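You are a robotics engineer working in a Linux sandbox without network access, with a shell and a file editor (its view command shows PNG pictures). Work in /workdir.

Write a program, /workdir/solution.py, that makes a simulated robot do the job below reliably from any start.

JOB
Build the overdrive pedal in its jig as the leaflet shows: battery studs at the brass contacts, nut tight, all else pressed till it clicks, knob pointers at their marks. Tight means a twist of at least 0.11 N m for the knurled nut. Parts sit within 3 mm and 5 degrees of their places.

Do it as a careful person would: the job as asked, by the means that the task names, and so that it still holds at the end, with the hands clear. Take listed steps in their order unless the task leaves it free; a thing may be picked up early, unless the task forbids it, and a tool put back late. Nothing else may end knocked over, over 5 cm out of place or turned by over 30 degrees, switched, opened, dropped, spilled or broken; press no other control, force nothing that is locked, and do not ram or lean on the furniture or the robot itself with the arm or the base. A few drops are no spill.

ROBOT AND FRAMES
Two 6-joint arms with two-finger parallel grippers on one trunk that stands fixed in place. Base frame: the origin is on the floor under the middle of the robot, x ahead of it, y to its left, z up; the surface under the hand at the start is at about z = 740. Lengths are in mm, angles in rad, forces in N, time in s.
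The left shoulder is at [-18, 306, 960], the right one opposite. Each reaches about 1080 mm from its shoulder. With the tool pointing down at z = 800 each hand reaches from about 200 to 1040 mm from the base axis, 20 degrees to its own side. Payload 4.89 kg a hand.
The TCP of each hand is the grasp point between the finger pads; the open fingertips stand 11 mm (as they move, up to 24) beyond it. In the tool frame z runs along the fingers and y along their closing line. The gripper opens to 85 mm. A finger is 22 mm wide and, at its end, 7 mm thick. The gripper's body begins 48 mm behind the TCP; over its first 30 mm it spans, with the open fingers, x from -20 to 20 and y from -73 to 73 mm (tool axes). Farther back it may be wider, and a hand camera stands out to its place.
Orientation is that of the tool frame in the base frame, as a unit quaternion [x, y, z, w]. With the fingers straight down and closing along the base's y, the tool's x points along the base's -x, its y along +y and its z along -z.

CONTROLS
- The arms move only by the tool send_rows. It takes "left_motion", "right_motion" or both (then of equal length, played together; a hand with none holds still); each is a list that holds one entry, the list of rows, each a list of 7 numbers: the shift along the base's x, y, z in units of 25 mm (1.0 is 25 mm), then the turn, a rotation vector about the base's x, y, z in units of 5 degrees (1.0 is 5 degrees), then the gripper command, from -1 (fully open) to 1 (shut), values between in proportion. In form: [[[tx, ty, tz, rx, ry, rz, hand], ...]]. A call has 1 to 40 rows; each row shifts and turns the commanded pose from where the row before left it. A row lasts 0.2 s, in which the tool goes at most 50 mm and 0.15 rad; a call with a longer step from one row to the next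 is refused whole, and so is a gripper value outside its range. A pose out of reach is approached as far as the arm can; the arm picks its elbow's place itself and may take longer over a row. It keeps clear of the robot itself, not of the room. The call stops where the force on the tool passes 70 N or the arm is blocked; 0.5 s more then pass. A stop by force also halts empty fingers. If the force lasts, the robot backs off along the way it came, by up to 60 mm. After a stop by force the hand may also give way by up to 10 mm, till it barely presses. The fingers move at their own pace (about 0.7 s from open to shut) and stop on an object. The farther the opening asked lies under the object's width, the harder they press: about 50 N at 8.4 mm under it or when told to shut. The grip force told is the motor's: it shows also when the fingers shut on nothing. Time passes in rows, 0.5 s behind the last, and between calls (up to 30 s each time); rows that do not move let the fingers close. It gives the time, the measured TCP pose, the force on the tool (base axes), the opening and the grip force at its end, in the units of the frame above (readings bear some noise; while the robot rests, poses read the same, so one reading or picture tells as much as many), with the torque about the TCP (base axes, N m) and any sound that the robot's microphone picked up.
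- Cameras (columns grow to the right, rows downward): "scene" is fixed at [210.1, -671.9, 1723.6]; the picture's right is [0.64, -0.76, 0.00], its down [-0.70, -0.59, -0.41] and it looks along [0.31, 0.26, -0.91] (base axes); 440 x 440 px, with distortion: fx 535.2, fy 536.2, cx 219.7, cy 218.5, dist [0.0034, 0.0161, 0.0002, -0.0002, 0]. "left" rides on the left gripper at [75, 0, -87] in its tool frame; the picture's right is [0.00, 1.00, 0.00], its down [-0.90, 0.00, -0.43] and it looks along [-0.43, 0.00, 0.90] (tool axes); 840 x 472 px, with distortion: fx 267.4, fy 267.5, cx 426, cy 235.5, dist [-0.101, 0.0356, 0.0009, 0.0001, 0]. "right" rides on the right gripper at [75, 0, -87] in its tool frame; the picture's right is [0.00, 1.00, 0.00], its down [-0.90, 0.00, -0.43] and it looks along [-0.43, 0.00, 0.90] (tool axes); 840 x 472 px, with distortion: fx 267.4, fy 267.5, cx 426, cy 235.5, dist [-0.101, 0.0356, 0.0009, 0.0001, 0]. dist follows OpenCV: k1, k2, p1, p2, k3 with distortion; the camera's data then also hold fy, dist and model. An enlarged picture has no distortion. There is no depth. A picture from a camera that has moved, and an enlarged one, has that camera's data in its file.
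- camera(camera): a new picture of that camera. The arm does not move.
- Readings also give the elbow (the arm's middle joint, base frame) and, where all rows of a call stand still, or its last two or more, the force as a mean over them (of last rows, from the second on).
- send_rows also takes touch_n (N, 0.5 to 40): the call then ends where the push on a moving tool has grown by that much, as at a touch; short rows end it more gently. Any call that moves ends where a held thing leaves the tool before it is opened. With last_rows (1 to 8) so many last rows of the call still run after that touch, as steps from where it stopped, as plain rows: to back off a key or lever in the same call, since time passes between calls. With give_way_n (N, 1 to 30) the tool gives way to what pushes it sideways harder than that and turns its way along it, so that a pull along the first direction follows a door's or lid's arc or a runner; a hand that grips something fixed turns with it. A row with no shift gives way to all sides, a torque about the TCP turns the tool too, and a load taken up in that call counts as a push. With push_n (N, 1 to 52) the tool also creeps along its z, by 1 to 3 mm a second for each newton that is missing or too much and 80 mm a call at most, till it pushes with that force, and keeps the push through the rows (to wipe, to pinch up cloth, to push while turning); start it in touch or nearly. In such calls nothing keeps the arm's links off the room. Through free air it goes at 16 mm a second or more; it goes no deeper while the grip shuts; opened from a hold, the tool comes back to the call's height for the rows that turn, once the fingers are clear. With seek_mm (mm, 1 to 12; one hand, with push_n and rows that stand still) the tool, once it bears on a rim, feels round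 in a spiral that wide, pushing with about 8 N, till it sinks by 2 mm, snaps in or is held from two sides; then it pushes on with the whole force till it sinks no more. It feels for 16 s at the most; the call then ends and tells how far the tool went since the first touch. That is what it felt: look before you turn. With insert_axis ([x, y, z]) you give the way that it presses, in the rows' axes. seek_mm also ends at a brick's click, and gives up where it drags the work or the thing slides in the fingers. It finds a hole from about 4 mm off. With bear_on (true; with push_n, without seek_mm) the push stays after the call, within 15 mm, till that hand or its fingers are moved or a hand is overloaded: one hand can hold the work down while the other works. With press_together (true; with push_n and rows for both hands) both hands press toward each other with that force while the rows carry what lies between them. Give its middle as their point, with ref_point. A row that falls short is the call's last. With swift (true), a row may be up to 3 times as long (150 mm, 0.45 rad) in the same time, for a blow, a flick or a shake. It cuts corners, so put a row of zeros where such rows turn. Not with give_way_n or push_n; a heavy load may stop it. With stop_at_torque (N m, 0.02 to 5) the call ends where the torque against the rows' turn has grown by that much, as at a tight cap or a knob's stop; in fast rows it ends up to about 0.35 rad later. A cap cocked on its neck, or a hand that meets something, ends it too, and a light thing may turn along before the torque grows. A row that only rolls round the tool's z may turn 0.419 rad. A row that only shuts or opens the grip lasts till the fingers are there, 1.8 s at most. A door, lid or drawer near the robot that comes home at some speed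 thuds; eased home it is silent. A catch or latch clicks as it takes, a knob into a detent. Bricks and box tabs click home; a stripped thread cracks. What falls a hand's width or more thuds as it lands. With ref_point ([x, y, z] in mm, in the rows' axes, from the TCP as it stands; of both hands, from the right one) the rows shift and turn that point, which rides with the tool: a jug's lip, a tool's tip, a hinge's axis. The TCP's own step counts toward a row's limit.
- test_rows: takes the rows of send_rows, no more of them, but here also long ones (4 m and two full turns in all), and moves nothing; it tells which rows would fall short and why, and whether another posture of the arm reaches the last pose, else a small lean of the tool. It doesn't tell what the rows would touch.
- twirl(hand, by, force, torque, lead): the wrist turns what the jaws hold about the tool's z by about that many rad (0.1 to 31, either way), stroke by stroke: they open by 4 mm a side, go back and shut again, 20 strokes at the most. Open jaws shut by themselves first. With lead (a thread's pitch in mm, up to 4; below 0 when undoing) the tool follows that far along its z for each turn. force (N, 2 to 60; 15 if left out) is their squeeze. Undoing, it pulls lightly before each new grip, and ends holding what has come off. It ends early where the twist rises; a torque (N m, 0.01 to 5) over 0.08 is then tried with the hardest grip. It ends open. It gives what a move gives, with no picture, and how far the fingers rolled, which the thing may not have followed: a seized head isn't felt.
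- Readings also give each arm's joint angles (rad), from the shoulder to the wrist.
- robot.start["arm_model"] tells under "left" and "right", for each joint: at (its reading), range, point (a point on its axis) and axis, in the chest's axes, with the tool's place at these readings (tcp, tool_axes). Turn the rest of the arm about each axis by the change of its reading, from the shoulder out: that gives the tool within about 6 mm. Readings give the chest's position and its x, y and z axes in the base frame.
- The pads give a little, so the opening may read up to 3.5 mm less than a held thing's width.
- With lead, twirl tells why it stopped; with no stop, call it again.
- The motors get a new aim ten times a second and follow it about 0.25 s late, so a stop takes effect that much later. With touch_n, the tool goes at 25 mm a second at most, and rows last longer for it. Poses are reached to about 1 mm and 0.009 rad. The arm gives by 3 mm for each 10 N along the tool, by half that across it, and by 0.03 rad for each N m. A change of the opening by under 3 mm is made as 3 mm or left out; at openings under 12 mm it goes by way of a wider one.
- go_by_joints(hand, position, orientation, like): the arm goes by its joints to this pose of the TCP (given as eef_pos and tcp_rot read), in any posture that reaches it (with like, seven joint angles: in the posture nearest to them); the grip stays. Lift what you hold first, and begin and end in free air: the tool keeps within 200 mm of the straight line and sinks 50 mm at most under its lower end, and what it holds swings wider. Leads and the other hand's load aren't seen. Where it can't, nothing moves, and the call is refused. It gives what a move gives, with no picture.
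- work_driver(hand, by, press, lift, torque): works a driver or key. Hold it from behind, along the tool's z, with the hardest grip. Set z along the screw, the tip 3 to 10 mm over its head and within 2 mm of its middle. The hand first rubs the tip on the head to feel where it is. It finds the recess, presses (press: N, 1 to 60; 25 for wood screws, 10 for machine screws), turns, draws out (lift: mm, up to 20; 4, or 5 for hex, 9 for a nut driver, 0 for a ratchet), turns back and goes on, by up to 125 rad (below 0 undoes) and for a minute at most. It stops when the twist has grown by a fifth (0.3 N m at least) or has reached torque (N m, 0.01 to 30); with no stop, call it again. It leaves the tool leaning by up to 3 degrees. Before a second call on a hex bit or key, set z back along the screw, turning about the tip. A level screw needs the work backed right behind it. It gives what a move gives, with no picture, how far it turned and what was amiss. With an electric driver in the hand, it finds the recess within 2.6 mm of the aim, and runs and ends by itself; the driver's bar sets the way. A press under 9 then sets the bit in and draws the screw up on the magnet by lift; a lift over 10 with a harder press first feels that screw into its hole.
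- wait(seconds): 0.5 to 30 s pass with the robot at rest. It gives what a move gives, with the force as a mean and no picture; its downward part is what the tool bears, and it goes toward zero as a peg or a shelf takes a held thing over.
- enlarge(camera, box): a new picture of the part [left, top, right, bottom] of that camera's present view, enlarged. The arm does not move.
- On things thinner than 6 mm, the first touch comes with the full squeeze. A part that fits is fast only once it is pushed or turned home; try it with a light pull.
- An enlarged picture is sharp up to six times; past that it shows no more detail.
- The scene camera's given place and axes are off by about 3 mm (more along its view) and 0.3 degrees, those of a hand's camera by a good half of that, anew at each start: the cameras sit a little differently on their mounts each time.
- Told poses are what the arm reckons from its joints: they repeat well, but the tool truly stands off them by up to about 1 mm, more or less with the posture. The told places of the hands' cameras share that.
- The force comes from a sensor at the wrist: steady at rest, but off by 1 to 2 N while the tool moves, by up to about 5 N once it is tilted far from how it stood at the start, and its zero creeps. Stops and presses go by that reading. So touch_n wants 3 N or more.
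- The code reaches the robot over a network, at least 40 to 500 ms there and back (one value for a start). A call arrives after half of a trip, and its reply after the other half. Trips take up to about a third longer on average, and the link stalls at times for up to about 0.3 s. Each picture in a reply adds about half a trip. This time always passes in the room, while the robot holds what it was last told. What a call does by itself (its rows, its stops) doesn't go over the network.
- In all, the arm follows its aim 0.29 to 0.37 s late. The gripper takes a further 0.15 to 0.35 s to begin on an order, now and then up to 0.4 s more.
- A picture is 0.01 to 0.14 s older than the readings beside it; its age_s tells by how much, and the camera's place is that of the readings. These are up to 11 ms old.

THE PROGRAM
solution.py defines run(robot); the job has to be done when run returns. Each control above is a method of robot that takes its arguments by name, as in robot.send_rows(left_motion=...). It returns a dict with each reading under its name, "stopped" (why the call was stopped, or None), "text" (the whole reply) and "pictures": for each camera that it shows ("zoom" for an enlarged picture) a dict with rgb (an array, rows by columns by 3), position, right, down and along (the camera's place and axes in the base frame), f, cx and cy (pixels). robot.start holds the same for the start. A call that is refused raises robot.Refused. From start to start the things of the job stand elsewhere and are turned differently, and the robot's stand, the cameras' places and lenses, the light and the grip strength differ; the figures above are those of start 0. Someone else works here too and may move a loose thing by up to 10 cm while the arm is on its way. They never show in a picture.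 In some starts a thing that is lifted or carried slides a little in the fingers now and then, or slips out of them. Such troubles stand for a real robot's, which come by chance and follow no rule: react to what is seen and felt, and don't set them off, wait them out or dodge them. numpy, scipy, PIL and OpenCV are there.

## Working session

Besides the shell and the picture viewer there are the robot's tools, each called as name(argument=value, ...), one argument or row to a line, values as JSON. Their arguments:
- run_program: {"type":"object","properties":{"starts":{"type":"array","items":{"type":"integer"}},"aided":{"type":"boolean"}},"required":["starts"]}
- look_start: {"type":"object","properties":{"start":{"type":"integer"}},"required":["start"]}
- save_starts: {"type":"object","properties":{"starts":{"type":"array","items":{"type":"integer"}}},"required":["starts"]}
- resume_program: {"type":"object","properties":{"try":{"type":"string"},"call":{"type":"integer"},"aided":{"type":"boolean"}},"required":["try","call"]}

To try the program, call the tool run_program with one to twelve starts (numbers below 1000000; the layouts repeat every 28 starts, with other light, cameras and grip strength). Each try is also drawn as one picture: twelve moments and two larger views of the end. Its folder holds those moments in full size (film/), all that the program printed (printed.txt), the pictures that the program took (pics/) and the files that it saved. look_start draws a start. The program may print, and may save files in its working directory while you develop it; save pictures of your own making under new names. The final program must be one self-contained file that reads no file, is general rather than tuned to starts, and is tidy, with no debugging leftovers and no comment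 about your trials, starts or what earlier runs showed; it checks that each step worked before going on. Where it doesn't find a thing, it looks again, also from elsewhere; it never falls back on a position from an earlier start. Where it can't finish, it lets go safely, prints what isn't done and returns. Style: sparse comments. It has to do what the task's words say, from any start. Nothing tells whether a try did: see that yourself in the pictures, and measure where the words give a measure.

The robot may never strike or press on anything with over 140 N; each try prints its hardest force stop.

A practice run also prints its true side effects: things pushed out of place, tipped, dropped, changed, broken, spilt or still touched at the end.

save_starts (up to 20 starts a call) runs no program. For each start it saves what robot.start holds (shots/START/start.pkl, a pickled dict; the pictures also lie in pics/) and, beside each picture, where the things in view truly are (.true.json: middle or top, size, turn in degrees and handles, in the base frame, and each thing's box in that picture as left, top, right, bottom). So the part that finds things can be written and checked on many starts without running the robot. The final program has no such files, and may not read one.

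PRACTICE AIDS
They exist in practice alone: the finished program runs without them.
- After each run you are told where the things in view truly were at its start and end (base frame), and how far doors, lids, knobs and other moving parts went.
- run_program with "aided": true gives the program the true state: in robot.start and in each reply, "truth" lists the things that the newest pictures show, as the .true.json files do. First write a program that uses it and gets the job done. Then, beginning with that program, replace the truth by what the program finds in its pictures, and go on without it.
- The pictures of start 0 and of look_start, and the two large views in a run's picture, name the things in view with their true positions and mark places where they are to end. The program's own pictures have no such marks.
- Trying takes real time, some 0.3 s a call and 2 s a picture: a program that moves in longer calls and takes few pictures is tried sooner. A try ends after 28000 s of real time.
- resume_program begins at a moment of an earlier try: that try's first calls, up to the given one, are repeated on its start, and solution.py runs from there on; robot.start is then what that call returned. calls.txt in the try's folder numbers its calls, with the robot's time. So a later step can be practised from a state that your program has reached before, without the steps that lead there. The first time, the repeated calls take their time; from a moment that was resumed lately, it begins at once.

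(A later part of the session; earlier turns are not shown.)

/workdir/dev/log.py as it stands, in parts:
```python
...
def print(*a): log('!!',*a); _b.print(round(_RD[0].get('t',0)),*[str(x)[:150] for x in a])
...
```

run_program(
  starts=[1,7,13,23],
  aided=true,
)

```text
start 1: the program ran to its end; ended at 875 s after 502 calls; force stops 3, the hardest at 70 N; side effects: none; picture: runs/016_start1/film.png
truly, at the start (base frame, mm): block battery middle [407.0, -189.0, 759.0], turned 147.0 degrees; circuit board middle [343.0, -176.0, 772.0], turned -178.0 degrees; amplifier chip middle [539.0, -538.0, 755.0], turned 167.0 degrees; pedal cover middle [347.0, -365.0, 765.0], turned 12.0 degrees; knurled nut middle [340.0, -676.0, 755.0], turned -156.0 degrees; foot switch cap middle [337.0, -797.0, 757.0], turned -113.0 degrees; red knob middle [438.0, -649.0, 759.0], turned 89.0 degrees; yellow knob middle [475.0, -723.0, 759.0], turned 177.0 degrees; blue knob middle [552.0, -688.0, 759.0], turned -91.0 degrees; pedal base plate middle [466.0, -471.0, 760.0], turned -90.0 degrees; pedal kit board middle [446.0, -471.0, 749.0], turned -90.0 degrees; pedal leaflet middle [754.0, -471.0, 873.0], turned -80.0 degrees; yellow kids t-shirt middle [662.0, -23.0, 767.0], its own corners (two of the hem, then the upper outer ends) [[593.0, -7.0, 741.0], [728.0, 87.0, 747.0], [738.0, -49.0, 742.0], [660.0, -36.0, 741.0]], the middle of its top edge [724.0, -51.0, 746.0], 20% lying open
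truly, at the end (base frame, mm): block battery middle [406.0, -189.0, 759.0], turned 146.0 degrees; circuit board middle [482.0, -472.0, 786.0], turned -90.0 degrees; amplifier chip middle [538.0, -538.0, 755.0], turned 167.0 degrees; pedal cover middle [346.0, -365.0, 765.0], turned 12.0 degrees; knurled nut middle [339.0, -676.0, 755.0], turned -156.0 degrees; foot switch cap middle [337.0, -797.0, 757.0], turned -113.0 degrees; red knob middle [437.0, -649.0, 759.0], turned 89.0 degrees; yellow knob middle [474.0, -723.0, 759.0], turned 177.0 degrees; blue knob middle [551.0, -688.0, 759.0], turned -91.0 degrees; pedal base plate middle [468.0, -474.0, 762.0], turned -90.0 degrees; pedal kit board middle [447.0, -471.0, 749.0], turned -90.0 degrees; pedal leaflet middle [754.0, -471.0, 873.0], turned -80.0 degrees
95 board: it did not click
176 board: it does not go down to its seat
254 board: it does not go down to its seat
339 board: it does not go down to its seat
399 board: it does not sit in its place
444 board: lifting ended early: stopped in row 3 (right hand): the held thing left the tool; the commanded pose is now the measured one
493 board: lifting ended early: stopped in row 3 (right hand): the held thing left the tool; the commanded pose is now the measured one
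538 board: it did not click
620 board: lifting ended early: stopped in row 3 (right hand): the held thing left the tool; the commanded pose is now the measured one
677 board: it does not sit in its place
722 board: lifting ended early: stopped in row 3 (right hand): the held thing left the tool; the commanded pose is now the measured one
773 board: it did not click
825 board: lifting ended early: stopped in row 3 (right hand): the held thing left the tool; the commanded pose is now the measured one
869 board: it did not click
871 stopping: the board could not be fitted
875 not done: board, chip, battery, cover, nut, cap, red knob, blue knob, yellow knob

start 7: the program ran to its end; ended at 1499 s after 820 calls; force stops 0; side effects: none; picture: runs/016_start7/film.png
truly, at the start (base frame, mm): block battery middle [444.0, -220.0, 759.0], turned 81.0 degrees; circuit board middle [348.0, -330.0, 772.0], turned 1.0 degrees; amplifier chip middle [517.0, -401.0, 755.0], turned -166.0 degrees; pedal cover middle [493.0, -637.0, 765.0], turned -67.0 degrees; knurled nut middle [358.0, -694.0, 755.0], turned -84.0 degrees; foot switch cap middle [544.0, -773.0, 757.0], turned -83.0 degrees; red knob middle [484.0, -738.0, 759.0], turned 178.0 degrees; yellow knob middle [460.0, -810.0, 759.0], turned 61.0 degrees; blue knob middle [552.0, -731.0, 759.0], turned -125.0 degrees; pedal base plate middle [466.0, -521.0, 760.0], turned -90.0 degrees; pedal kit board middle [446.0, -521.0, 749.0], turned -90.0 degrees; yellow kids t-shirt middle [662.0, -73.0, 767.0], its own corners (two of the hem, then the upper outer ends) [[593.0, -57.0, 741.0], [728.0, 37.0, 747.0], [739.0, -99.0, 742.0], [660.0, -86.0, 741.0]], the middle of its top edge [724.0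, -101.0, 746.0], 20% lying open; pedal leaflet middle [753.0, -534.0, 873.0], turned -82.0 degrees
truly, at the end (base frame, mm): block battery middle [445.0, -220.0, 759.0], turned 81.0 degrees; circuit board middle [482.0, -521.0, 785.0], turned -89.0 degrees; amplifier chip middle [518.0, -401.0, 755.0], turned -166.0 degrees; pedal cover middle [494.0, -637.0, 765.0], turned -67.0 degrees; knurled nut middle [359.0, -694.0, 755.0], turned -84.0 degrees; foot switch cap middle [545.0, -773.0, 757.0], turned -83.0 degrees; red knob middle [485.0, -738.0, 759.0], turned 178.0 degrees; yellow knob middle [461.0, -810.0, 759.0], turned 61.0 degrees; blue knob middle [553.0, -731.0, 759.0], turned -125.0 degrees
83 board: it does not sit in its place
125 board: it did not click
169 board: it did not click
212 board: it did not click
273 board: lifting ended early: stopped in row 3 (right hand): the held thing left the tool; the commanded pose is now the measured one
408 board: it was not found
543 board: it was not found
688 board: it was not found
827 board: it was not found
957 board: it was not found
1090 board: it was not found
1224 board: it was not found
1346 board: it was not found
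1477 board: it was not found
1495 stopping: the board could not be fitted
1499 not done: board, chip, battery, cover, nut, cap, red knob, blue knob, yellow knob

start 13: the program ran to its end; ended at 1032 s after 519 calls; force stops 0; side effects: none; picture: runs/016_start13/film.png
truly, at the start (base frame, mm): block battery middle [559.0, 28.0, 759.0], turned -13.0 degrees; circuit board middle [683.0, 59.0, 779.0], turned -45.0 degrees; amplifier chip middle [665.0, -117.0, 755.0], turned 24.0 degrees; pedal cover middle [774.0, -163.0, 765.0], turned 155.0 degrees; knurled nut middle [863.0, -273.0, 755.0], turned -175.0 degrees; foot switch cap middle [1028.0, -219.0, 757.0], turned 68.0 degrees; red knob middle [866.0, -86.0, 759.0], turned 66.0 degrees; yellow knob middle [924.0, -254.0, 759.0], turned 52.0 degrees; blue knob middle [991.0, -123.0, 759.0], turned 137.0 degrees; pedal base plate middle [769.0, -39.0, 760.0], turned -45.0 degrees; yellow kids t-shirt middle [591.0, 417.0, 767.0], its own corners (two of the hem, then the upper outer ends) [[531.0, 379.0, 741.0], [559.0, 541.0, 747.0], [663.0, 452.0, 742.0], [599.0, 406.0, 741.0]], the middle of its top edge [654.0, 441.0, 746.0], 20% lying open; pedal kit board middle [754.0, -53.0, 749.0], turned -45.0 degrees
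truly, at the end (base frame, mm): block battery middle [561.0, 28.0, 759.0], turned -13.0 degrees; circuit board middle [780.0, -27.0, 794.0], turned -46.0 degrees; amplifier chip middle [667.0, -116.0, 755.0], turned 24.0 degrees; pedal cover middle [776.0, -163.0, 765.0], turned 155.0 degrees; knurled nut middle [864.0, -272.0, 755.0], turned -175.0 degrees; foot switch cap middle [1030.0, -218.0, 757.0], turned 68.0 degrees; red knob middle [868.0, -85.0, 759.0], turned 66.0 degrees; yellow knob middle [926.0, -253.0, 759.0], turned 52.0 degrees; blue knob middle [993.0, -122.0, 759.0], turned 137.0 degrees; pedal base plate middle [776.0, -31.0, 763.0], turned -45.0 degrees
93 board: lifting ended early: stopped in row 3 (right hand): the held thing left the tool; the commanded pose is now the measured one
156 board: it did not click
223 board: it did not click
297 board: lifting ended early: stopped in row 3 (right hand): the held thing left the tool; the commanded pose is now the measured one
363 board: lifting ended early: stopped in row 3 (right hand): the held thing left the tool; the commanded pose is now the measured one
441 board: lifting ended early: stopped in row 3 (right hand): the held thing left the tool; the commanded pose is now the measured one
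498 board: lifting ended early: stopped in row 3 (right hand): the held thing left the tool; the commanded pose is now the measured one
573 board: it did not click
640 board: lifting ended early: stopped in row 3 (right hand): the held thing left the tool; the commanded pose is now the measured one
691 board: lifting ended early: stopped in row 3 (right hand): the held thing left the tool; the commanded pose is now the measured one
771 board: lifting ended early: stopped in row 3 (right hand): the held thing left the tool; the commanded pose is now the measured one
836 board: it did not click
884 board: it did not click
1005 board: it was not found
1029 stopping: the board could not be fitted
1032 not done: board, chip, battery, cover, nut, cap, red knob, blue knob, yellow knob

start 23: the program ran to its end; ended at 2122 s after 1129 calls; force stops 0; side effects: od base tipped; od base was pushed out of place; picture: runs/016_start23/film.png
truly, at the start (base frame, mm): block battery middle [523.0, -228.0, 759.0], turned 123.0 degrees; circuit board middle [473.0, -393.0, 772.0], turned -179.0 degrees; amplifier chip middle [378.0, -502.0, 755.0], turned -111.0 degrees; pedal cover middle [458.0, -636.0, 765.0], turned -25.0 degrees; knurled nut middle [436.0, -731.0, 755.0], turned -90.0 degrees; foot switch cap middle [467.0, -785.0, 757.0], turned -116.0 degrees; red knob middle [550.0, -717.0, 759.0], turned -109.0 degrees; yellow knob middle [530.0, -790.0, 759.0], turned 177.0 degrees; blue knob middle [605.0, -721.0, 759.0], turned 160.0 degrees; pedal base plate middle [516.0, -521.0, 760.0], turned -90.0 degrees; pedal kit board middle [496.0, -521.0, 749.0], turned -90.0 degrees; yellow kids t-shirt middle [712.0, -73.0, 767.0], its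 own corners (two of the hem, then the upper outer ends) [[643.0, -57.0, 741.0], [778.0, 37.0, 747.0], [789.0, -99.0, 742.0], [710.0, -86.0, 741.0]], the middle of its top edge [774.0, -101.0, 746.0], 20% lying open
truly, at the end (base frame, mm): block battery middle [523.0, -228.0, 759.0], turned 123.0 degrees; circuit board middle [474.0, -559.0, 769.0], turned -54.0 degrees; amplifier chip middle [378.0, -502.0, 755.0], turned -111.0 degrees; pedal cover middle [458.0, -636.0, 765.0], turned -25.0 degrees; knurled nut middle [436.0, -731.0, 755.0], turned -90.0 degrees; foot switch cap middle [467.0, -785.0, 757.0], turned -116.0 degrees; red knob middle [550.0, -717.0, 759.0], turned -109.0 degrees; yellow knob middle [530.0, -790.0, 759.0], turned 177.0 degrees; blue knob middle [605.0, -721.0, 759.0], turned 160.0 degrees
98 board: it did not click
234 board: it was not found
419 board: it was not found
583 board: it was not found
737 board: it was not found
880 board: it was not found
1022 board: it was not found
1186 board: it was not found
1339 board: it was not found
1483 board: it was not found
1645 board: it was not found
1783 board: it was not found
1927 board: it was not found
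2089 board: it was not found
2118 stopping: the board could not be fitted
2122 not done: board, chip, battery, cover, nut, cap, red knob, blue knob, yellow knob
```

```bash
cd /workdir; ls runs/016_start1 | head; awk '/^!!/{c++} c<1' runs/016_start1/log.txt | grep -v enlarge | cut -c1-260
```

```text
calls.txt
film
film.png
log.txt
pics
printed.txt
solution.py
> find_jig
   #1 t5.8 l send_rows 19  [328.7, 742.2, 1150.5] lean 0 q6 0.77 F [-0.3, 0.6, 0.1] M -0.00 w 85.2 
   #2 t7.3 r send_rows 4  [373.2, -309.7, 1077.5] lean 10 q6 -0.09 F [0.0, -0.9, 0.6] M 0.04 w 85.2 
   #9 t7.3 r camera  {'camera': 'right'}
      support in find_jig: 0.52 of 1582 at [467.24, -469.39, 751.27] yaw -89.9 tilt 0.2
< find_jig cpu 1.7 [467.24, -469.39, 751.27] yaw -89.9 tilt 0.2
   #10 t10.5 r send_rows 8  [377.3, -629.3, 1079.4] lean 10 q6 -1.04 F [0.3, -0.9, 0.3] M -0.03 w 85.2 
   #17 t10.5 r camera  {'camera': 'right'}
> calibrate
   #18 t14.0 r send_rows 9  [440.9, -513.6, 843.7] lean 0 q6 -1.64 F [-0.8, -0.4, 1.0] M 0.00 w 85.2 
   #20 t16.6 r send_rows 9  [513.2, -468.4, 882.7] lean 1 q6 -0.40 F [-0.5, -0.9, 0.6] M 0.02 w 85.2 
   #22 t19.2 r send_rows 9  [440.2, -424.8, 843.3] lean 0 q6 0.68 F [0.3, -0.9, 1.0] M 0.01 w 85.2 
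< calibrate cpu 0.4 [466.29, -470.41, 751.04] yaw -89.8 tilt 0.0 mount [ 0.66 -1.23  0.6 ]
> locate
< locate cpu 27.0 leaflet [757.1, -471.83, 739.08] yaw -79.8 tilt 0.2
      board [343.3, -175.5, 771.2] yaw -178.1 tilt 0.0 TRUE [343.0, -176.0, 772.0] yaw -178.0 tilt 0
      chip [539.5, -538.1, 755.4] yaw -11.8 tilt 0.0 TRUE [539.0, -538.0, 755.0] yaw 167.0 tilt 0
      battery [408.2, -189.0, 758.9] yaw 146.5 tilt 0.0 TRUE [407.0, -189.0, 759.0] yaw 147.0 tilt 0
      cover [347.4, -365.1, 764.5] yaw 11.6 tilt 0.1 TRUE [347.0, -365.0, 765.0] yaw 12.0 tilt 0
      nut [340.4, -676.1, 755.8] yaw 126.9 tilt 0.0 TRUE [340.0, -676.0, 755.0] yaw -156.0 tilt 0
      cap [337.3, -796.1, 758.3] yaw -51.3 tilt 0.0 TRUE [337.0, -797.0, 757.0] yaw -113.0 tilt 0
      red knob [438.0, -648.8, 760.3] yaw 106.4 tilt 0.0 TRUE [438.0, -649.0, 759.0] yaw 89.0 tilt 0
      blue knob [552.7, -687.8, 759.3] yaw -92.5 tilt 0.0 TRUE [552.0, -688.0, 759.0] yaw -91.0 tilt 0
      yellow knob [475.6, -722.9, 760.2] yaw 154.2 tilt 0.0 TRUE [475.0, -723.0, 759.0] yaw 177.0 tilt 0
> close_look board
   #24 t49.6 r send_rows 9  [368.9, -274.4, 895.4] lean 0 q6 0.03 F [-0.5, -1.0, 0.6] M 0.00 w 85.2 
   #26 t51.4 r send_rows 5  [368.4, -74.0, 894.3] lean 0 q6 0.55 F [0.3, -1.1, 0.9] M -0.01 w 85.2 
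      support in close_look: 0.51 of 1021 at [342.42, -161.69, 750.4] yaw -178.2 tilt 0.1
< close_look cpu 1.2 True [342.9, -175.8, 773.0] yaw -178.2 tilt 0.1 TRUE [343.0, -176.0, 772.0] yaw -178.0 tilt 0
> to_seat board
< to_seat cpu 0.4 right w 18 open 28.5 tool [0.0, -17.5, 32.76] yaw 0.0 tilt 180.0 pick lean 0
> pick board
   #28 t54.8 r send_rows 3  [342.0, -144.8, 828.6] lean 0 q6 0.39 F [0.5, -0.4, 0.4] M 0.02 w 28.7 
      support in pick: 0.49 of 476 at [342.52, -161.66, 750.41] yaw -178.2 tilt 0.2
   #30 t55.8 r send_rows 1  [342.0, -144.8, 807.6] lean 0 q6 0.39 F [-0.3, -0.9, 1.5] M 0.02 w 28.7 
   #31 t57.9 r send_rows 7 {'touch_n': 7} [342.2, -143.7, 783.4] lean 0 q6 0.40 F [0.4, -0.1, 0.6] M 0.01 w 28.7 
   #32 t59.3 r send_rows 1  [342.1, -143.7, 783.3] lean 0 q6 0.40 F [0.2, 0.1, 0.7] M 0.01 w 16.8 
   #33 t60.8 r send_rows 4 {'touch_n': 12} [342.2, -143.8, 803.8] lean 0 q6 0.40 F [0.2, -0.9, -0.3] M -0.01 w 16.8 
< pick cpu 0.1 [0.01, -17.38, 33.04] yaw 0.0 tilt 179.7
> lower
   #34 t64.1 r send_rows 13  [383.9, -470.2, 846.0] lean 0 q6 -2.15 F [-0.9, -0.4, -0.5] M 0.02 w 16.8 
> sight_held
< sight_held cpu 0.1 [1.66 0.47] [1.54, -17.34, 32.92] yaw -0.4 tilt 178.5 centre [ 415.4 -471.   835.7] TRUE [416.0, -471.0, 835.0] yaw -90.0 tilt 1
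> sight_plate
< sight_plate cpu 0.0 [466.13, -470.33, 750.97] yaw -89.9 tilt 0.0
   #37 t65.6 r send_rows 3  [449.4, -468.9, 805.8] lean 2 q6 -2.06 F [-0.8, -0.3, 0.6] M 0.00 w 16.8 
   #38 t66.4 r send_rows 1  [449.4, -469.3, 805.6] lean 2 q6 -2.05 F [-0.3, -0.5, 0.7] M -0.01 w 16.8 
   #39 t67.3 r send_rows 1  [449.3, -470.2, 805.4] lean 2 q6 -2.06 F [-0.7, 0.1, 0.2] M 0.01 w 16.8 
   #40 t68.1 r send_rows 1  [448.0, -468.9, 805.0] lean 2 q6 -2.06 F [-0.2, 0.0, -0.1] M 0.02 w 16.8 
   #41 t70.0 r send_rows 5 {'touch_n': 6} [448.9, -470.2, 796.4] lean 2 q6 -2.06 F [0.3, -0.3, 1.9] M 0.01 w 16.8 stopped in row 5 (right hand): the force on the tool changed by as much as was asked; the commanded pose now lies on the row's line, as far 
< lower cpu 0.2 [0.73, 0.36, 0.62] yaw -0.2 tilt 0.4
   #42 t71.5 r send_rows 4 {'push_n': 20} [448.7, -470.2, 795.5] lean 1 q6 -2.06 F [-4.6, 2.2, 19.8] M 0.05 w 16.8 
   #43 t72.9 r send_rows 4 {'push_n': 2} [449.0, -470.3, 796.0] lean 1 q6 -2.06 F [-0.4, -0.6, 1.7] M 0.01 w 16.8 
   #44 t74.1 r send_rows 1  [449.0, -470.3, 796.0] lean 1 q6 -2.06 F [-0.1, -0.5, 0.7] M 0.00 w 28.7 
   #45 t76.0 r send_rows 6 {'touch_n': 12} [448.7, -470.3, 825.4] lean 1 q6 -2.06 F [-0.5, 0.0, 0.4] M -0.02 w 28.7 
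> press board
   #46 t81.1 r send_rows 21  [465.2, -469.9, 833.3] lean 0 q6 -0.46 F [-0.7, -0.5, 0.3] M 0.01 w 27.2 
   #47 t81.9 r send_rows 1  [465.1, -469.7, 803.7] lean 0 q6 -0.46 F [-0.3, -1.1, 0.1] M 0.01 w 27.2 
   #48 t84.0 r send_rows 6 {'touch_n': 6} [464.5, -470.6, 788.0] lean 0 q6 -0.46 F [0.0, -0.5, 1.0] M 0.00 w 27.2 stopped in row 6 (right hand): the force on the tool changed by as much as was asked; the commanded pose now lies on the row's line, as far 
   #49 t85.4 r send_rows 4 {'push_n': 20} [464.7, -471.0, 787.5] lean 0 q6 -0.46 F [-3.2, 0.8, 17.4] M 0.00 w 27.5 
   #50 t87.5 r send_rows 4 {'push_n': 35} [464.5, -471.6, 787.3] lean 0 q6 -0.46 F [-10.2, 0.4, 34.3] M 0.04 w 24.5 
   #51 t89.4 r send_rows 4 {'push_n': 52} [465.6, -475.4, 781.3] lean 1 q6 -0.46 F [-0.6, -1.6, 4.0] M 0.03 w 27.5 stops so far: 1, the hardest at 70 N | stopped in row 4 (right hand): the force on the tool passed its limit at 70 N (the readings are from after
   #52 t90.7 r send_rows 3  [465.5, -475.3, 781.4] lean 1 q6 -0.46 F [-2.8, 0.4, 12.8] M 0.02 w 27.2 stops so far: 1, the hardest at 70 N
   #53 t92.1 r send_rows 4 {'push_n': 2} [465.5, -475.5, 782.0] lean 1 q6 -0.46 F [-0.5, -1.5, 2.8] M -0.02 w 26.9 stops so far: 1, the hardest at 70 N
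   #54 t94.6 r send_rows 9 {'touch_n': 12} [465.2, -474.7, 826.4] lean 1 q6 -0.46 F [-0.3, -0.2, 0.1] M -0.00 w 26.9 stops so far: 1, the hardest at 70 N
< press cpu 0.2 False
```

```bash
cd /workdir && for s in 7 13 23; do echo "=== $s"; awk '/^!!/{c++; print} c<1' runs/016_start$s/log.txt | awk '/> pick/{p=1} p' | grep -v enlarge | cut -c1-210 | sed 's/stopped in row/S/; s/(right hand): the force on the tool changed.*/touch/'; done
```

```text
=== 7
> pick board
   #28 t47.0 r send_rows 4  [349.1, -362.5, 827.8] lean 1 q6 -0.29 F [0.7, 0.4, 0.6] M -0.01 w 28.8 
      support in pick: 0.48 of 473 at [348.31, -344.81, 750.43] yaw 0.6 tilt 0.0
   #30 t48.1 r send_rows 1  [348.1, -362.7, 808.7] lean 0 q6 -0.28 F [0.1, -0.5, 0.8] M -0.00 w 28.8 
   #31 t50.3 r send_rows 7 {'touch_n': 7} [348.5, -362.9, 783.0] lean 0 q6 -0.28 F [-0.1, -0.3, 0.2] M -0.01 w 28.8 
   #32 t51.8 r send_rows 1  [348.5, -363.0, 783.1] lean 0 q6 -0.28 F [-0.5, -0.8, 0.6] M -0.01 w 16.8 
   #33 t53.4 r send_rows 4 {'touch_n': 12} [348.2, -362.5, 802.8] lean 0 q6 -0.28 F [0.5, -0.2, -0.7] M -0.02 w 16.8 
< pick cpu 0.1 [-0.17, 17.57, 32.53] yaw 179.9 tilt 179.6
> lower
   #34 t57.0 r send_rows 14  [513.7, -521.8, 846.9] lean 0 q6 1.05 F [-0.4, 0.1, 0.0] M -0.02 w 16.8 
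> sight_held
< sight_held cpu 0.1 [0.3  0.48] [-0.11, 17.75, 32.44] yaw 179.8 tilt 179.5 centre [ 545.6 -521.5  837. ] TRUE [546.0, -521.0, 836.0] yaw -90.0 tilt 0
> sight_plate
< sight_plate cpu 0.1 [466.08, -521.04, 751.01] yaw -90.0 tilt 0.0
   #37 t58.6 r send_rows 3  [447.7, -520.7, 804.8] lean 0 q6 0.98 F [0.0, -0.5, 0.0] M 0.01 w 16.8 
   #38 t59.6 r send_rows 1  [448.6, -521.2, 804.7] lean 0 q6 0.98 F [-0.1, -0.3, -0.4] M 0.02 w 16.8 
   #39 t61.5 r send_rows 5 {'touch_n': 6} [448.9, -521.4, 796.2] lean 0 q6 0.98 F [0.6, -0.6, 1.0] M 0.02 w 16.8 S 5 touch
< lower cpu 0.2 [0.29, 0.61, 0.78] yaw -0.0 tilt 0.1
   #40 t63.0 r send_rows 4 {'push_n': 20} [448.7, -521.5, 795.1] lean 1 q6 0.97 F [-4.2, 1.8, 17.0] M 0.00 w 16.8 
   #41 t64.5 r send_rows 4 {'push_n': 2} [448.8, -521.6, 795.8] lean 1 q6 0.97 F [0.0, -0.5, 0.9] M 0.02 w 16.8 
   #42 t65.9 r send_rows 1  [448.9, -521.6, 794.9] lean 1 q6 0.97 F [0.0, 0.0, 0.3] M -0.00 w 28.8 
   #43 t67.8 r send_rows 6 {'touch_n': 12} [448.6, -521.4, 825.2] lean 1 q6 0.97 F [0.2, 0.0, -0.5] M -0.01 w 28.8 
> press board
   #44 t72.9 r send_rows 21  [465.2, -520.4, 832.8] lean 0 q6 -0.57 F [0.0, -0.4, -0.3] M 0.00 w 26.4 
   #45 t73.8 r send_rows 1  [465.3, -521.2, 803.3] lean 0 q6 -0.57 F [0.2, -0.2, 0.6] M -0.01 w 26.4 
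   #46 t75.8 r send_rows 6 {'touch_n': 6} [465.3, -521.2, 791.3] lean 0 q6 -0.57 F [-0.2, -0.5, 1.2] M -0.01 w 26.4 S 6 touch
   #47 t77.3 r send_rows 4 {'push_n': 20} [465.4, -521.4, 790.2] lean 0 q6 -0.58 F [-4.2, 1.2, 19.6] M -0.07 w 26.9 
   #48 t78.9 r send_rows 4 {'push_n': 35} [465.2, -521.8, 788.5] lean 1 q6 -0.58 F [-6.9, 2.0, 33.0] M -0.04 w 27.5 heard: snap
   #49 t80.4 r send_rows 4 {'push_n': 2} [465.1, -521.6, 790.1] lean 0 q6 -0.58 F [-0.4, -0.3, 4.2] M -0.00 w 26.4 
   #50 t83.0 r send_rows 9 {'touch_n': 12} [465.2, -521.5, 834.2] lean 0 q6 -0.58 F [0.2, -0.4, -0.2] M -0.02 w 26.4 
< press cpu 0.1 True
> check board
> sight_plate
< sight_plate cpu 0.0 [466.82, -521.49, 751.01] yaw -89.9 tilt 0.0
      support in check: 0.24 of 360 at [466.58, -521.9, 762.5] yaw -89.2 tilt 0.7
< check cpu 0.1 False TRUE [485.0, -521.0, 787.0] yaw -89.0 tilt 2
!! board: it does not sit in its place
!! board: it did not click
!! board: it did not click
!! board: it did not click
!! board: lifting ended early: S 3 (right hand): the held thing left the tool; the commanded pose is now the measured one
!! board: it was not found
!! board: it was not found
!! board: it was not found
!! board: it was not found
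!! board: it was not found
!! board: it was not found
!! board: it was not found
!! board: it was not found
!! board: it was not found
!! stopping: the board could not be fitted
!! not done: board, chip, battery, cover, nut, cap, red knob, blue knob, yellow knob
=== 13
> pick board
   #28 t57.6 r send_rows 3  [659.8, 36.6, 835.1] lean 0 q6 -0.31 F [-0.1, -0.1, 0.4] M 0.01 w 28.6 
      support in pick: 0.62 of 357 at [672.56, 48.66, 757.28] yaw -45.1 tilt 0.1
   #30 t59.3 r send_rows 1  [659.9, 35.9, 814.5] lean 0 q6 -0.31 F [0.2, 0.0, -0.1] M 0.01 w 28.6 
   #31 t61.6 r send_rows 7 {'touch_n': 7} [660.0, 36.6, 790.5] lean 0 q6 -0.31 F [0.5, 0.0, -0.1] M -0.00 w 28.6 
   #32 t63.3 r send_rows 1  [660.0, 36.6, 790.3] lean 0 q6 -0.31 F [0.3, -0.1, 0.0] M 0.01 w 18.0 
   #33 t65.1 r send_rows 4 {'touch_n': 12} [659.7, 36.5, 810.3] lean 0 q6 -0.31 F [0.1, 0.4, -1.3] M -0.02 w 18.0 
< pick cpu 0.1 [-17.23, 0.13, 33.29] yaw -90.0 tilt 179.7
> lower
   #34 t67.5 r send_rows 3  [710.4, -6.0, 847.5] lean 0 q6 -0.39 F [0.0, 0.2, -0.8] M 0.00 w 18.0 
> sight_held
< sight_held cpu 0.1 [1.8  0.54] [-16.97, 0.09, 32.75] yaw -89.7 tilt 177.3 centre [733.3  16.6 836.8] TRUE [733.0, 17.0, 837.0] yaw -45.0 tilt 0
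> sight_plate
< sight_plate cpu 0.1 [768.53, -39.51, 750.98] yaw -45.0 tilt 0.0
   #37 t70.2 r send_rows 3  [755.6, -52.4, 804.5] lean 3 q6 -0.48 F [0.7, 0.3, 0.2] M 0.01 w 18.0 
   #38 t72.2 r send_rows 5 {'touch_n': 6} [755.7, -52.2, 795.7] lean 3 q6 -0.48 F [-0.5, -0.5, 4.6] M -0.01 w 18.0 
< lower cpu 0.2 [-0.26, 0.44, 0.8] yaw 0.1 tilt 0.1
   #39 t73.9 r send_rows 4 {'push_n': 20} [755.8, -52.2, 795.4] lean 3 q6 -0.48 F [-5.5, -2.5, 20.2] M -0.06 w 18.0 
   #40 t75.6 r send_rows 4 {'push_n': 2} [756.0, -52.3, 795.8] lean 3 q6 -0.48 F [0.8, 0.0, 1.1] M 0.01 w 18.0 
   #41 t77.2 r send_rows 1  [756.0, -52.6, 794.8] lean 3 q6 -0.48 F [0.5, 0.2, 0.6] M 0.01 w 28.9 
   #42 t80.2 r send_rows 6 {'touch_n': 12} [755.9, -52.2, 824.1] lean 3 q6 -0.48 F [0.4, 0.1, -0.6] M -0.01 w 28.9 
> press board
   #43 t81.5 r send_rows 2  [767.2, -39.9, 833.6] lean 0 q6 -0.46 F [-0.1, -0.2, -0.2] M -0.00 w 28.9 
   #44 t82.7 r send_rows 1  [767.8, -40.8, 803.3] lean 0 q6 -0.46 F [0.4, -0.2, 0.6] M 0.02 w 28.9 
   #45 t85.0 r send_rows 6 {'touch_n': 6} [767.7, -39.9, 790.2] lean 0 q6 -0.46 F [0.1, 0.0, 2.3] M 0.01 w 25.5 S 6 touch
   #46 t86.8 r send_rows 4 {'push_n': 20} [767.8, -40.0, 789.2] lean 0 q6 -0.46 F [-4.8, -2.9, 19.3] M 0.01 w 25.8 
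   #47 t88.5 r send_rows 4 {'push_n': 35} [768.3, -40.4, 788.8] lean 1 q6 -0.46 F [-9.9, -5.3, 34.7] M 0.02 w 26.9 
   #48 t90.2 r send_rows 4 {'push_n': 52} [768.4, -40.4, 787.9] lean 0 q6 -0.46 F [-12.3, -8.5, 52.1] M -0.00 w 27.2 heard: snap
   #49 t92.0 r send_rows 4 {'push_n': 2} [768.0, -40.1, 788.7] lean 0 q6 -0.46 F [0.0, 0.4, 3.2] M -0.02 w 25.5 
   #50 t93.1 r send_rows 9 {'touch_n': 12} [768.0, -39.9, 799.2] lean 0 q6 -0.46 F [0.3, 0.4, -0.1] M -0.02 w 25.5 S 3 (right hand): the held thing left the tool; the commanded pose is now the meas
!! board: lifting ended early: S 3 (right hand): the held thing left the tool; the commanded pose is now the measured one
!! board: it did not click
!! board: it did not click
!! board: lifting ended early: S 3 (right hand): the held thing left the tool; the commanded pose is now the measured one
!! board: lifting ended early: S 3 (right hand): the held thing left the tool; the commanded pose is now the measured one
!! board: lifting ended early: S 3 (right hand): the held thing left the tool; the commanded pose is now the measured one
!! board: lifting ended early: S 3 (right hand): the held thing left the tool; the commanded pose is now the measured one
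!! board: it did not click
!! board: lifting ended early: S 3 (right hand): the held thing left the tool; the commanded pose is now the measured one
!! board: lifting ended early: S 3 (right hand): the held thing left the tool; the commanded pose is now the measured one
!! board: lifting ended early: S 3 (right hand): the held thing left the tool; the commanded pose is now the measured one
!! board: it did not click
!! board: it did not click
!! board: it was not found
!! stopping: the board could not be fitted
!! not done: board, chip, battery, cover, nut, cap, red knob, blue knob, yellow knob
=== 23
> pick board
   #28 t45.4 r send_rows 3  [472.5, -360.8, 828.3] lean 0 q6 -0.21 F [-0.2, 0.6, 0.0] M 0.00 w 28.5 
      support in pick: 0.51 of 475 at [472.82, -378.52, 750.56] yaw -178.8 tilt 0.1
   #30 t46.4 r send_rows 1  [472.4, -360.7, 808.5] lean 0 q6 -0.21 F [-0.4, 0.4, -0.4] M 0.01 w 28.5 
   #31 t48.5 r send_rows 7 {'touch_n': 7} [473.0, -360.8, 783.2] lean 0 q6 -0.20 F [0.2, -0.1, -0.1] M -0.00 w 28.5 
   #32 t50.0 r send_rows 1  [472.9, -360.7, 783.2] lean 0 q6 -0.20 F [-0.2, -0.7, 0.1] M -0.00 w 16.7 
   #33 t51.5 r send_rows 4 {'touch_n': 12} [472.3, -360.7, 803.4] lean 0 q6 -0.20 F [-0.5, -0.6, -1.2] M -0.02 w 16.7 
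< pick cpu 0.1 [0.65, -17.36, 32.7] yaw -0.1 tilt 179.6
> lower
   #34 t54.8 r send_rows 13  [434.3, -519.7, 846.5] lean 0 q6 -2.18 F [-0.5, -0.9, -1.0] M -0.00 w 16.7 
> sight_held
< sight_held cpu 0.1 [0.46 0.5 ] [0.99, -17.3, 32.65] yaw -0.2 tilt 178.8 centre [ 465.9 -520.2  836.6] TRUE [466.0, -520.0, 836.0] yaw -90.0 tilt 0
> sight_plate
< sight_plate cpu 0.0 [516.46, -520.34, 751.03] yaw -90.1 tilt 0.0
   #37 t56.3 r send_rows 3  [499.5, -520.0, 805.1] lean 1 q6 -2.11 F [-0.8, 0.3, -0.9] M 0.01 w 16.7 
   #38 t57.2 r send_rows 1  [499.5, -520.1, 804.8] lean 1 q6 -2.10 F [-0.8, 0.0, -0.9] M 0.00 w 16.7 
   #39 t58.1 r send_rows 1  [498.2, -519.9, 805.8] lean 1 q6 -2.11 F [-0.3, -0.2, -1.0] M 0.00 w 16.7 
   #40 t59.1 r send_rows 1  [499.4, -519.8, 805.6] lean 1 q6 -2.10 F [-0.5, 0.0, -0.3] M -0.01 w 16.7 
   #41 t60.5 r send_rows 5 {'touch_n': 6} [499.1, -520.6, 800.5] lean 1 q6 -2.10 F [-0.3, -1.1, 0.0] M 0.01 w 16.7 S 4 touch
   #42 t78.4 r send_rows 3 {'push_n': 10, 'seek_mm': 3} [498.5, -520.0, 796.0] lean 2 q6 -2.10 F [-5.1, -2.5, 6.1] M 0.18 w 16.7 the right tool went since the first touch: [-0.5, -0.4, -0.4]
   #43 t79.3 r send_rows 1 {'touch_n': 6} [498.7, -519.9, 796.1] lean 1 q6 -2.10 F [-2.0, -2.1, 5.3] M 0.03 w 16.7 
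< lower cpu 0.3 [0.01, -0.1, 0.6] yaw -0.3 tilt 0.5
   #44 t80.8 r send_rows 4 {'push_n': 20} [498.6, -519.8, 795.5] lean 2 q6 -2.10 F [-6.3, -0.7, 18.4] M 0.08 w 16.7 
   #45 t82.3 r send_rows 4 {'push_n': 2} [498.8, -519.9, 796.1] lean 1 q6 -2.10 F [-0.8, -2.8, 0.8] M 0.01 w 16.7 
   #46 t83.6 r send_rows 1  [498.9, -519.0, 796.1] lean 1 q6 -2.10 F [-1.1, 0.3, 0.3] M -0.02 w 28.8 
   #47 t85.5 r send_rows 6 {'touch_n': 12} [499.2, -519.6, 826.0] lean 1 q6 -2.10 F [-0.8, -0.1, -0.7] M -0.01 w 28.8 
> press board
   #48 t91.4 r send_rows 21  [514.9, -521.6, 833.0] lean 0 q6 -0.51 F [0.0, -0.2, -0.7] M -0.02 w 26.7 
   #49 t92.3 r send_rows 1  [512.0, -522.7, 816.4] lean 1 q6 -0.51 F [-19.3, -4.2, 34.7] M -0.33 w 27.6 
   #50 t93.4 r send_rows 7 {'touch_n': 6} [512.2, -522.6, 816.8] lean 2 q6 -0.50 F [-4.0, 0.5, 5.5] M -0.04 w 27.3 S 3 touch
   #51 t94.9 r send_rows 4 {'push_n': 2} [512.7, -523.0, 817.7] lean 2 q6 -0.50 F [-2.1, 0.4, 3.2] M 0.00 w 26.7 
   #52 t98.2 r send_rows 9 {'touch_n': 12} [513.6, -522.9, 862.0] lean 1 q6 -0.50 F [-0.8, -0.7, -0.6] M -0.01 w 26.7 
< press cpu 0.2 False
!! board: it did not click
!! board: it was not found
!! board: it was not found
!! board: it was not found
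!! board: it was not found
!! board: it was not found
!! board: it was not found
!! board: it was not found
!! board: it was not found
!! board: it was not found
!! board: it was not found
!! board: it was not found
!! board: it was not found
!! board: it was not found
!! stopping: the board could not be fitted
!! not done: board, chip, battery, cover, nut, cap, red knob, blue knob, yellow knob
```

```bash
cd /workdir && ls runs/016_start23/pics | grep png | head -40 | tr '\n' ' '; head -30 runs/016_start23/calls.txt | tail -5; awk '/^!!/{c++} c>=1' runs/016_start23/log.txt | head -30 | cut -c1-220; cat mont.py
```

```text
000_left.png 000_right.png 000_scene.png 004_zoom.png 005_zoom.png 006_zoom.png 007_zoom.png 008_zoom.png 009_zoom.png 010_right.png 012_zoom.png 013_zoom.png 014_zoom.png 015_zoom.png 016_zoom.png 017_zoom.png 018_right.png 021_zoom.png 023_zoom.png 026_zoom.png 029_zoom.png 031_zoom.png 034_zoom.png 041_zoom.png 042_zoom.png 066_zoom.png 069_zoom.png 071_zoom.png 072_zoom.png 073_zoom.png 074_zoom.png 075_zoom.png 076_zoom.png 079_zoom.png 080_zoom.png 081_zoom.png 082_zoom.png 083_zoom.png 084_zoom.png 087_zoom.png 26 41.8 s send_rows
27 41.8 s enlarge
28 45.4 s send_rows
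29 45.4 s enlarge
30 46.4 s send_rows
!! board: it did not click
> recover
   #53 t100.1 r send_rows 6 {'touch_n': 12} [513.5, -521.8, 891.5] lean 1 q6 -0.50 F [0.0, -0.8, -0.4] M -0.02 w 26.7 
< recover cpu 0.0 
> close_look board
   #54 t102.1 r send_rows 3  [556.5, -620.3, 908.4] lean 0 q6 -0.63 F [-0.3, -0.3, -0.2] M -0.01 w 85.2 
   #55 t102.1 r enlarge  {'camera': 'right', 'box': [467, 98, 630, 261]}
   #56 t103.9 r send_rows 5  [557.2, -419.8, 909.0] lean 0 q6 -0.27 F [-0.4, -1.0, -0.3] M -0.01 w 85.2 
   #57 t103.9 r enlarge  {'camera': 'right', 'box': [221, 97, 383, 260]}
      support in close_look: 0.08 of 987 at [557.12, -520.93, 765.44] yaw 80.8 tilt 16.9
< close_look cpu 1.2 False [530.6, -520.4, 785.6] yaw -90.1 tilt 0.0 TRUE [474.0, -559.0, 769.0] yaw -54.0 tilt 111
   #58 t106.8 r send_rows 5  [427.2, -360.6, 1079.4] lean 10 q6 -0.23 F [0.3, -0.3, -0.5] M -0.03 w 85.2 
   #59 t106.8 r enlarge  {'camera': 'right', 'box': [414, 2, 635, 224]}
   #60 t106.8 r enlarge  {'camera': 'right', 'box': [426, 163, 575, 313]}
   #61 t106.8 r enlarge  {'camera': 'right', 'box': [202, 1, 426, 226]}
   #62 t106.8 r enlarge  {'camera': 'right', 'box': [265, 162, 416, 313]}
   #63 t106.8 r enlarge  {'camera': 'right', 'box': [0, 0, 303, 303]}
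   #64 t106.8 r enlarge  {'camera': 'right', 'box': [101, 144, 286, 329]}
   #65 t109.8 r send_rows 8  [427.3, -681.2, 1078.5] lean 10 q6 -1.00 F [0.4, 0.1, -0.9] M -0.02 w 85.2 
   #66 t109.8 r enlarge  {'camera': 'right', 'box': [543, 0, 840, 296]}
   #67 t109.8 r enlarge  {'camera': 'right', 'box': [563, 147, 747, 331]}
   #68 t109.8 r enlarge  {'camera': 'right', 'box': [425, 5, 647, 227]}
   #69 t109.8 r enlarge  {'camera': 'right', 'box': [434, 164, 584, 314]}
   #70 t109.8 r enlarge  {'camera': 'right', 'box': [215, 4, 437, 225]}
   #71 t109.8 r enlarge  {'camera': 'right', 'box': [274, 164, 424, 314]}
> locate
< locate cpu 21.9 leaflet [805.78, -531.39, 739.36] yaw -76.0 tilt 0.1
      board [459.4, -583.9, 778.6] yaw 8.6 tilt 17.6 TRUE [474.0, -559.0, 769.0] yaw -54.0 tilt 111
      chip [514.9, -248.0, 752.5] yaw 120.6 tilt 43.0 TRUE [378.0, -502.0, 755.0] yaw -111.0 tilt 0
      battery [524.7, -227.6, 759.9] yaw 123.1 tilt 0.1 TRUE [523.0, -228.0, 759.0] yaw 123.0 tilt 0
import sys,cv2,numpy as np
# mont.py out cols scale [flags: r=rot180 c=centre crop g=gamma] files...
out,cols,sc=sys.argv[1],int(sys.argv[2]),float(sys.argv[3]); fs=sys.argv[4:]
fl=''
if '.' not in fs[0]: fl=fs[0]; fs=fs[1:]
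ims=[]
for f in fs:
    im=cv2.imread(f)
    if 'r' in fl: im=cv2.rotate(im,cv2.ROTATE_180)
    if 'c' in fl: w=im.shape[1]; im=im[:,w//2-270:w//2+270]
    if 'g' in fl: im=(255*(im/255.)**0.65).astype(np.uint8)
    im=cv2.resize(im,None,fx=sc,fy=sc,interpolation=cv2.INTER_AREA if sc<1 else cv2.INTER_CUBIC)
    cv2.putText(im,f.split('/')[-1][:-4],(3,14),0,0.5,(0,255,255),1)
    ims.append(im)
H=max(i.shape[0] for i in ims);W=max(i.shape[1] for i in ims)
ims=[cv2.copyMakeBorder(i,0,H-i.shape[0]+2,0,W-i.shape[1]+2,0) for i in ims]
while len(ims)%cols: ims.append(np.zeros_like(ims[0]))
cv2.imwrite(out,np.vstack([np.hstack(ims[i:i+cols]) for i in range(0,len(ims),cols)]))
```

```bash
cd /workdir && P=runs/016_start23/pics; python3 mont.py tmp/m.png 3 0.55 g $P/034_zoom.png $P/041_zoom.png $P/042_zoom.png $P/066_zoom.png $P/069_zoom.png $P/073_zoom.png; python3 -c "
import cv2;print(cv2.imread('tmp/m.png').shape)"
```

```text
(526, 1392, 3)
```

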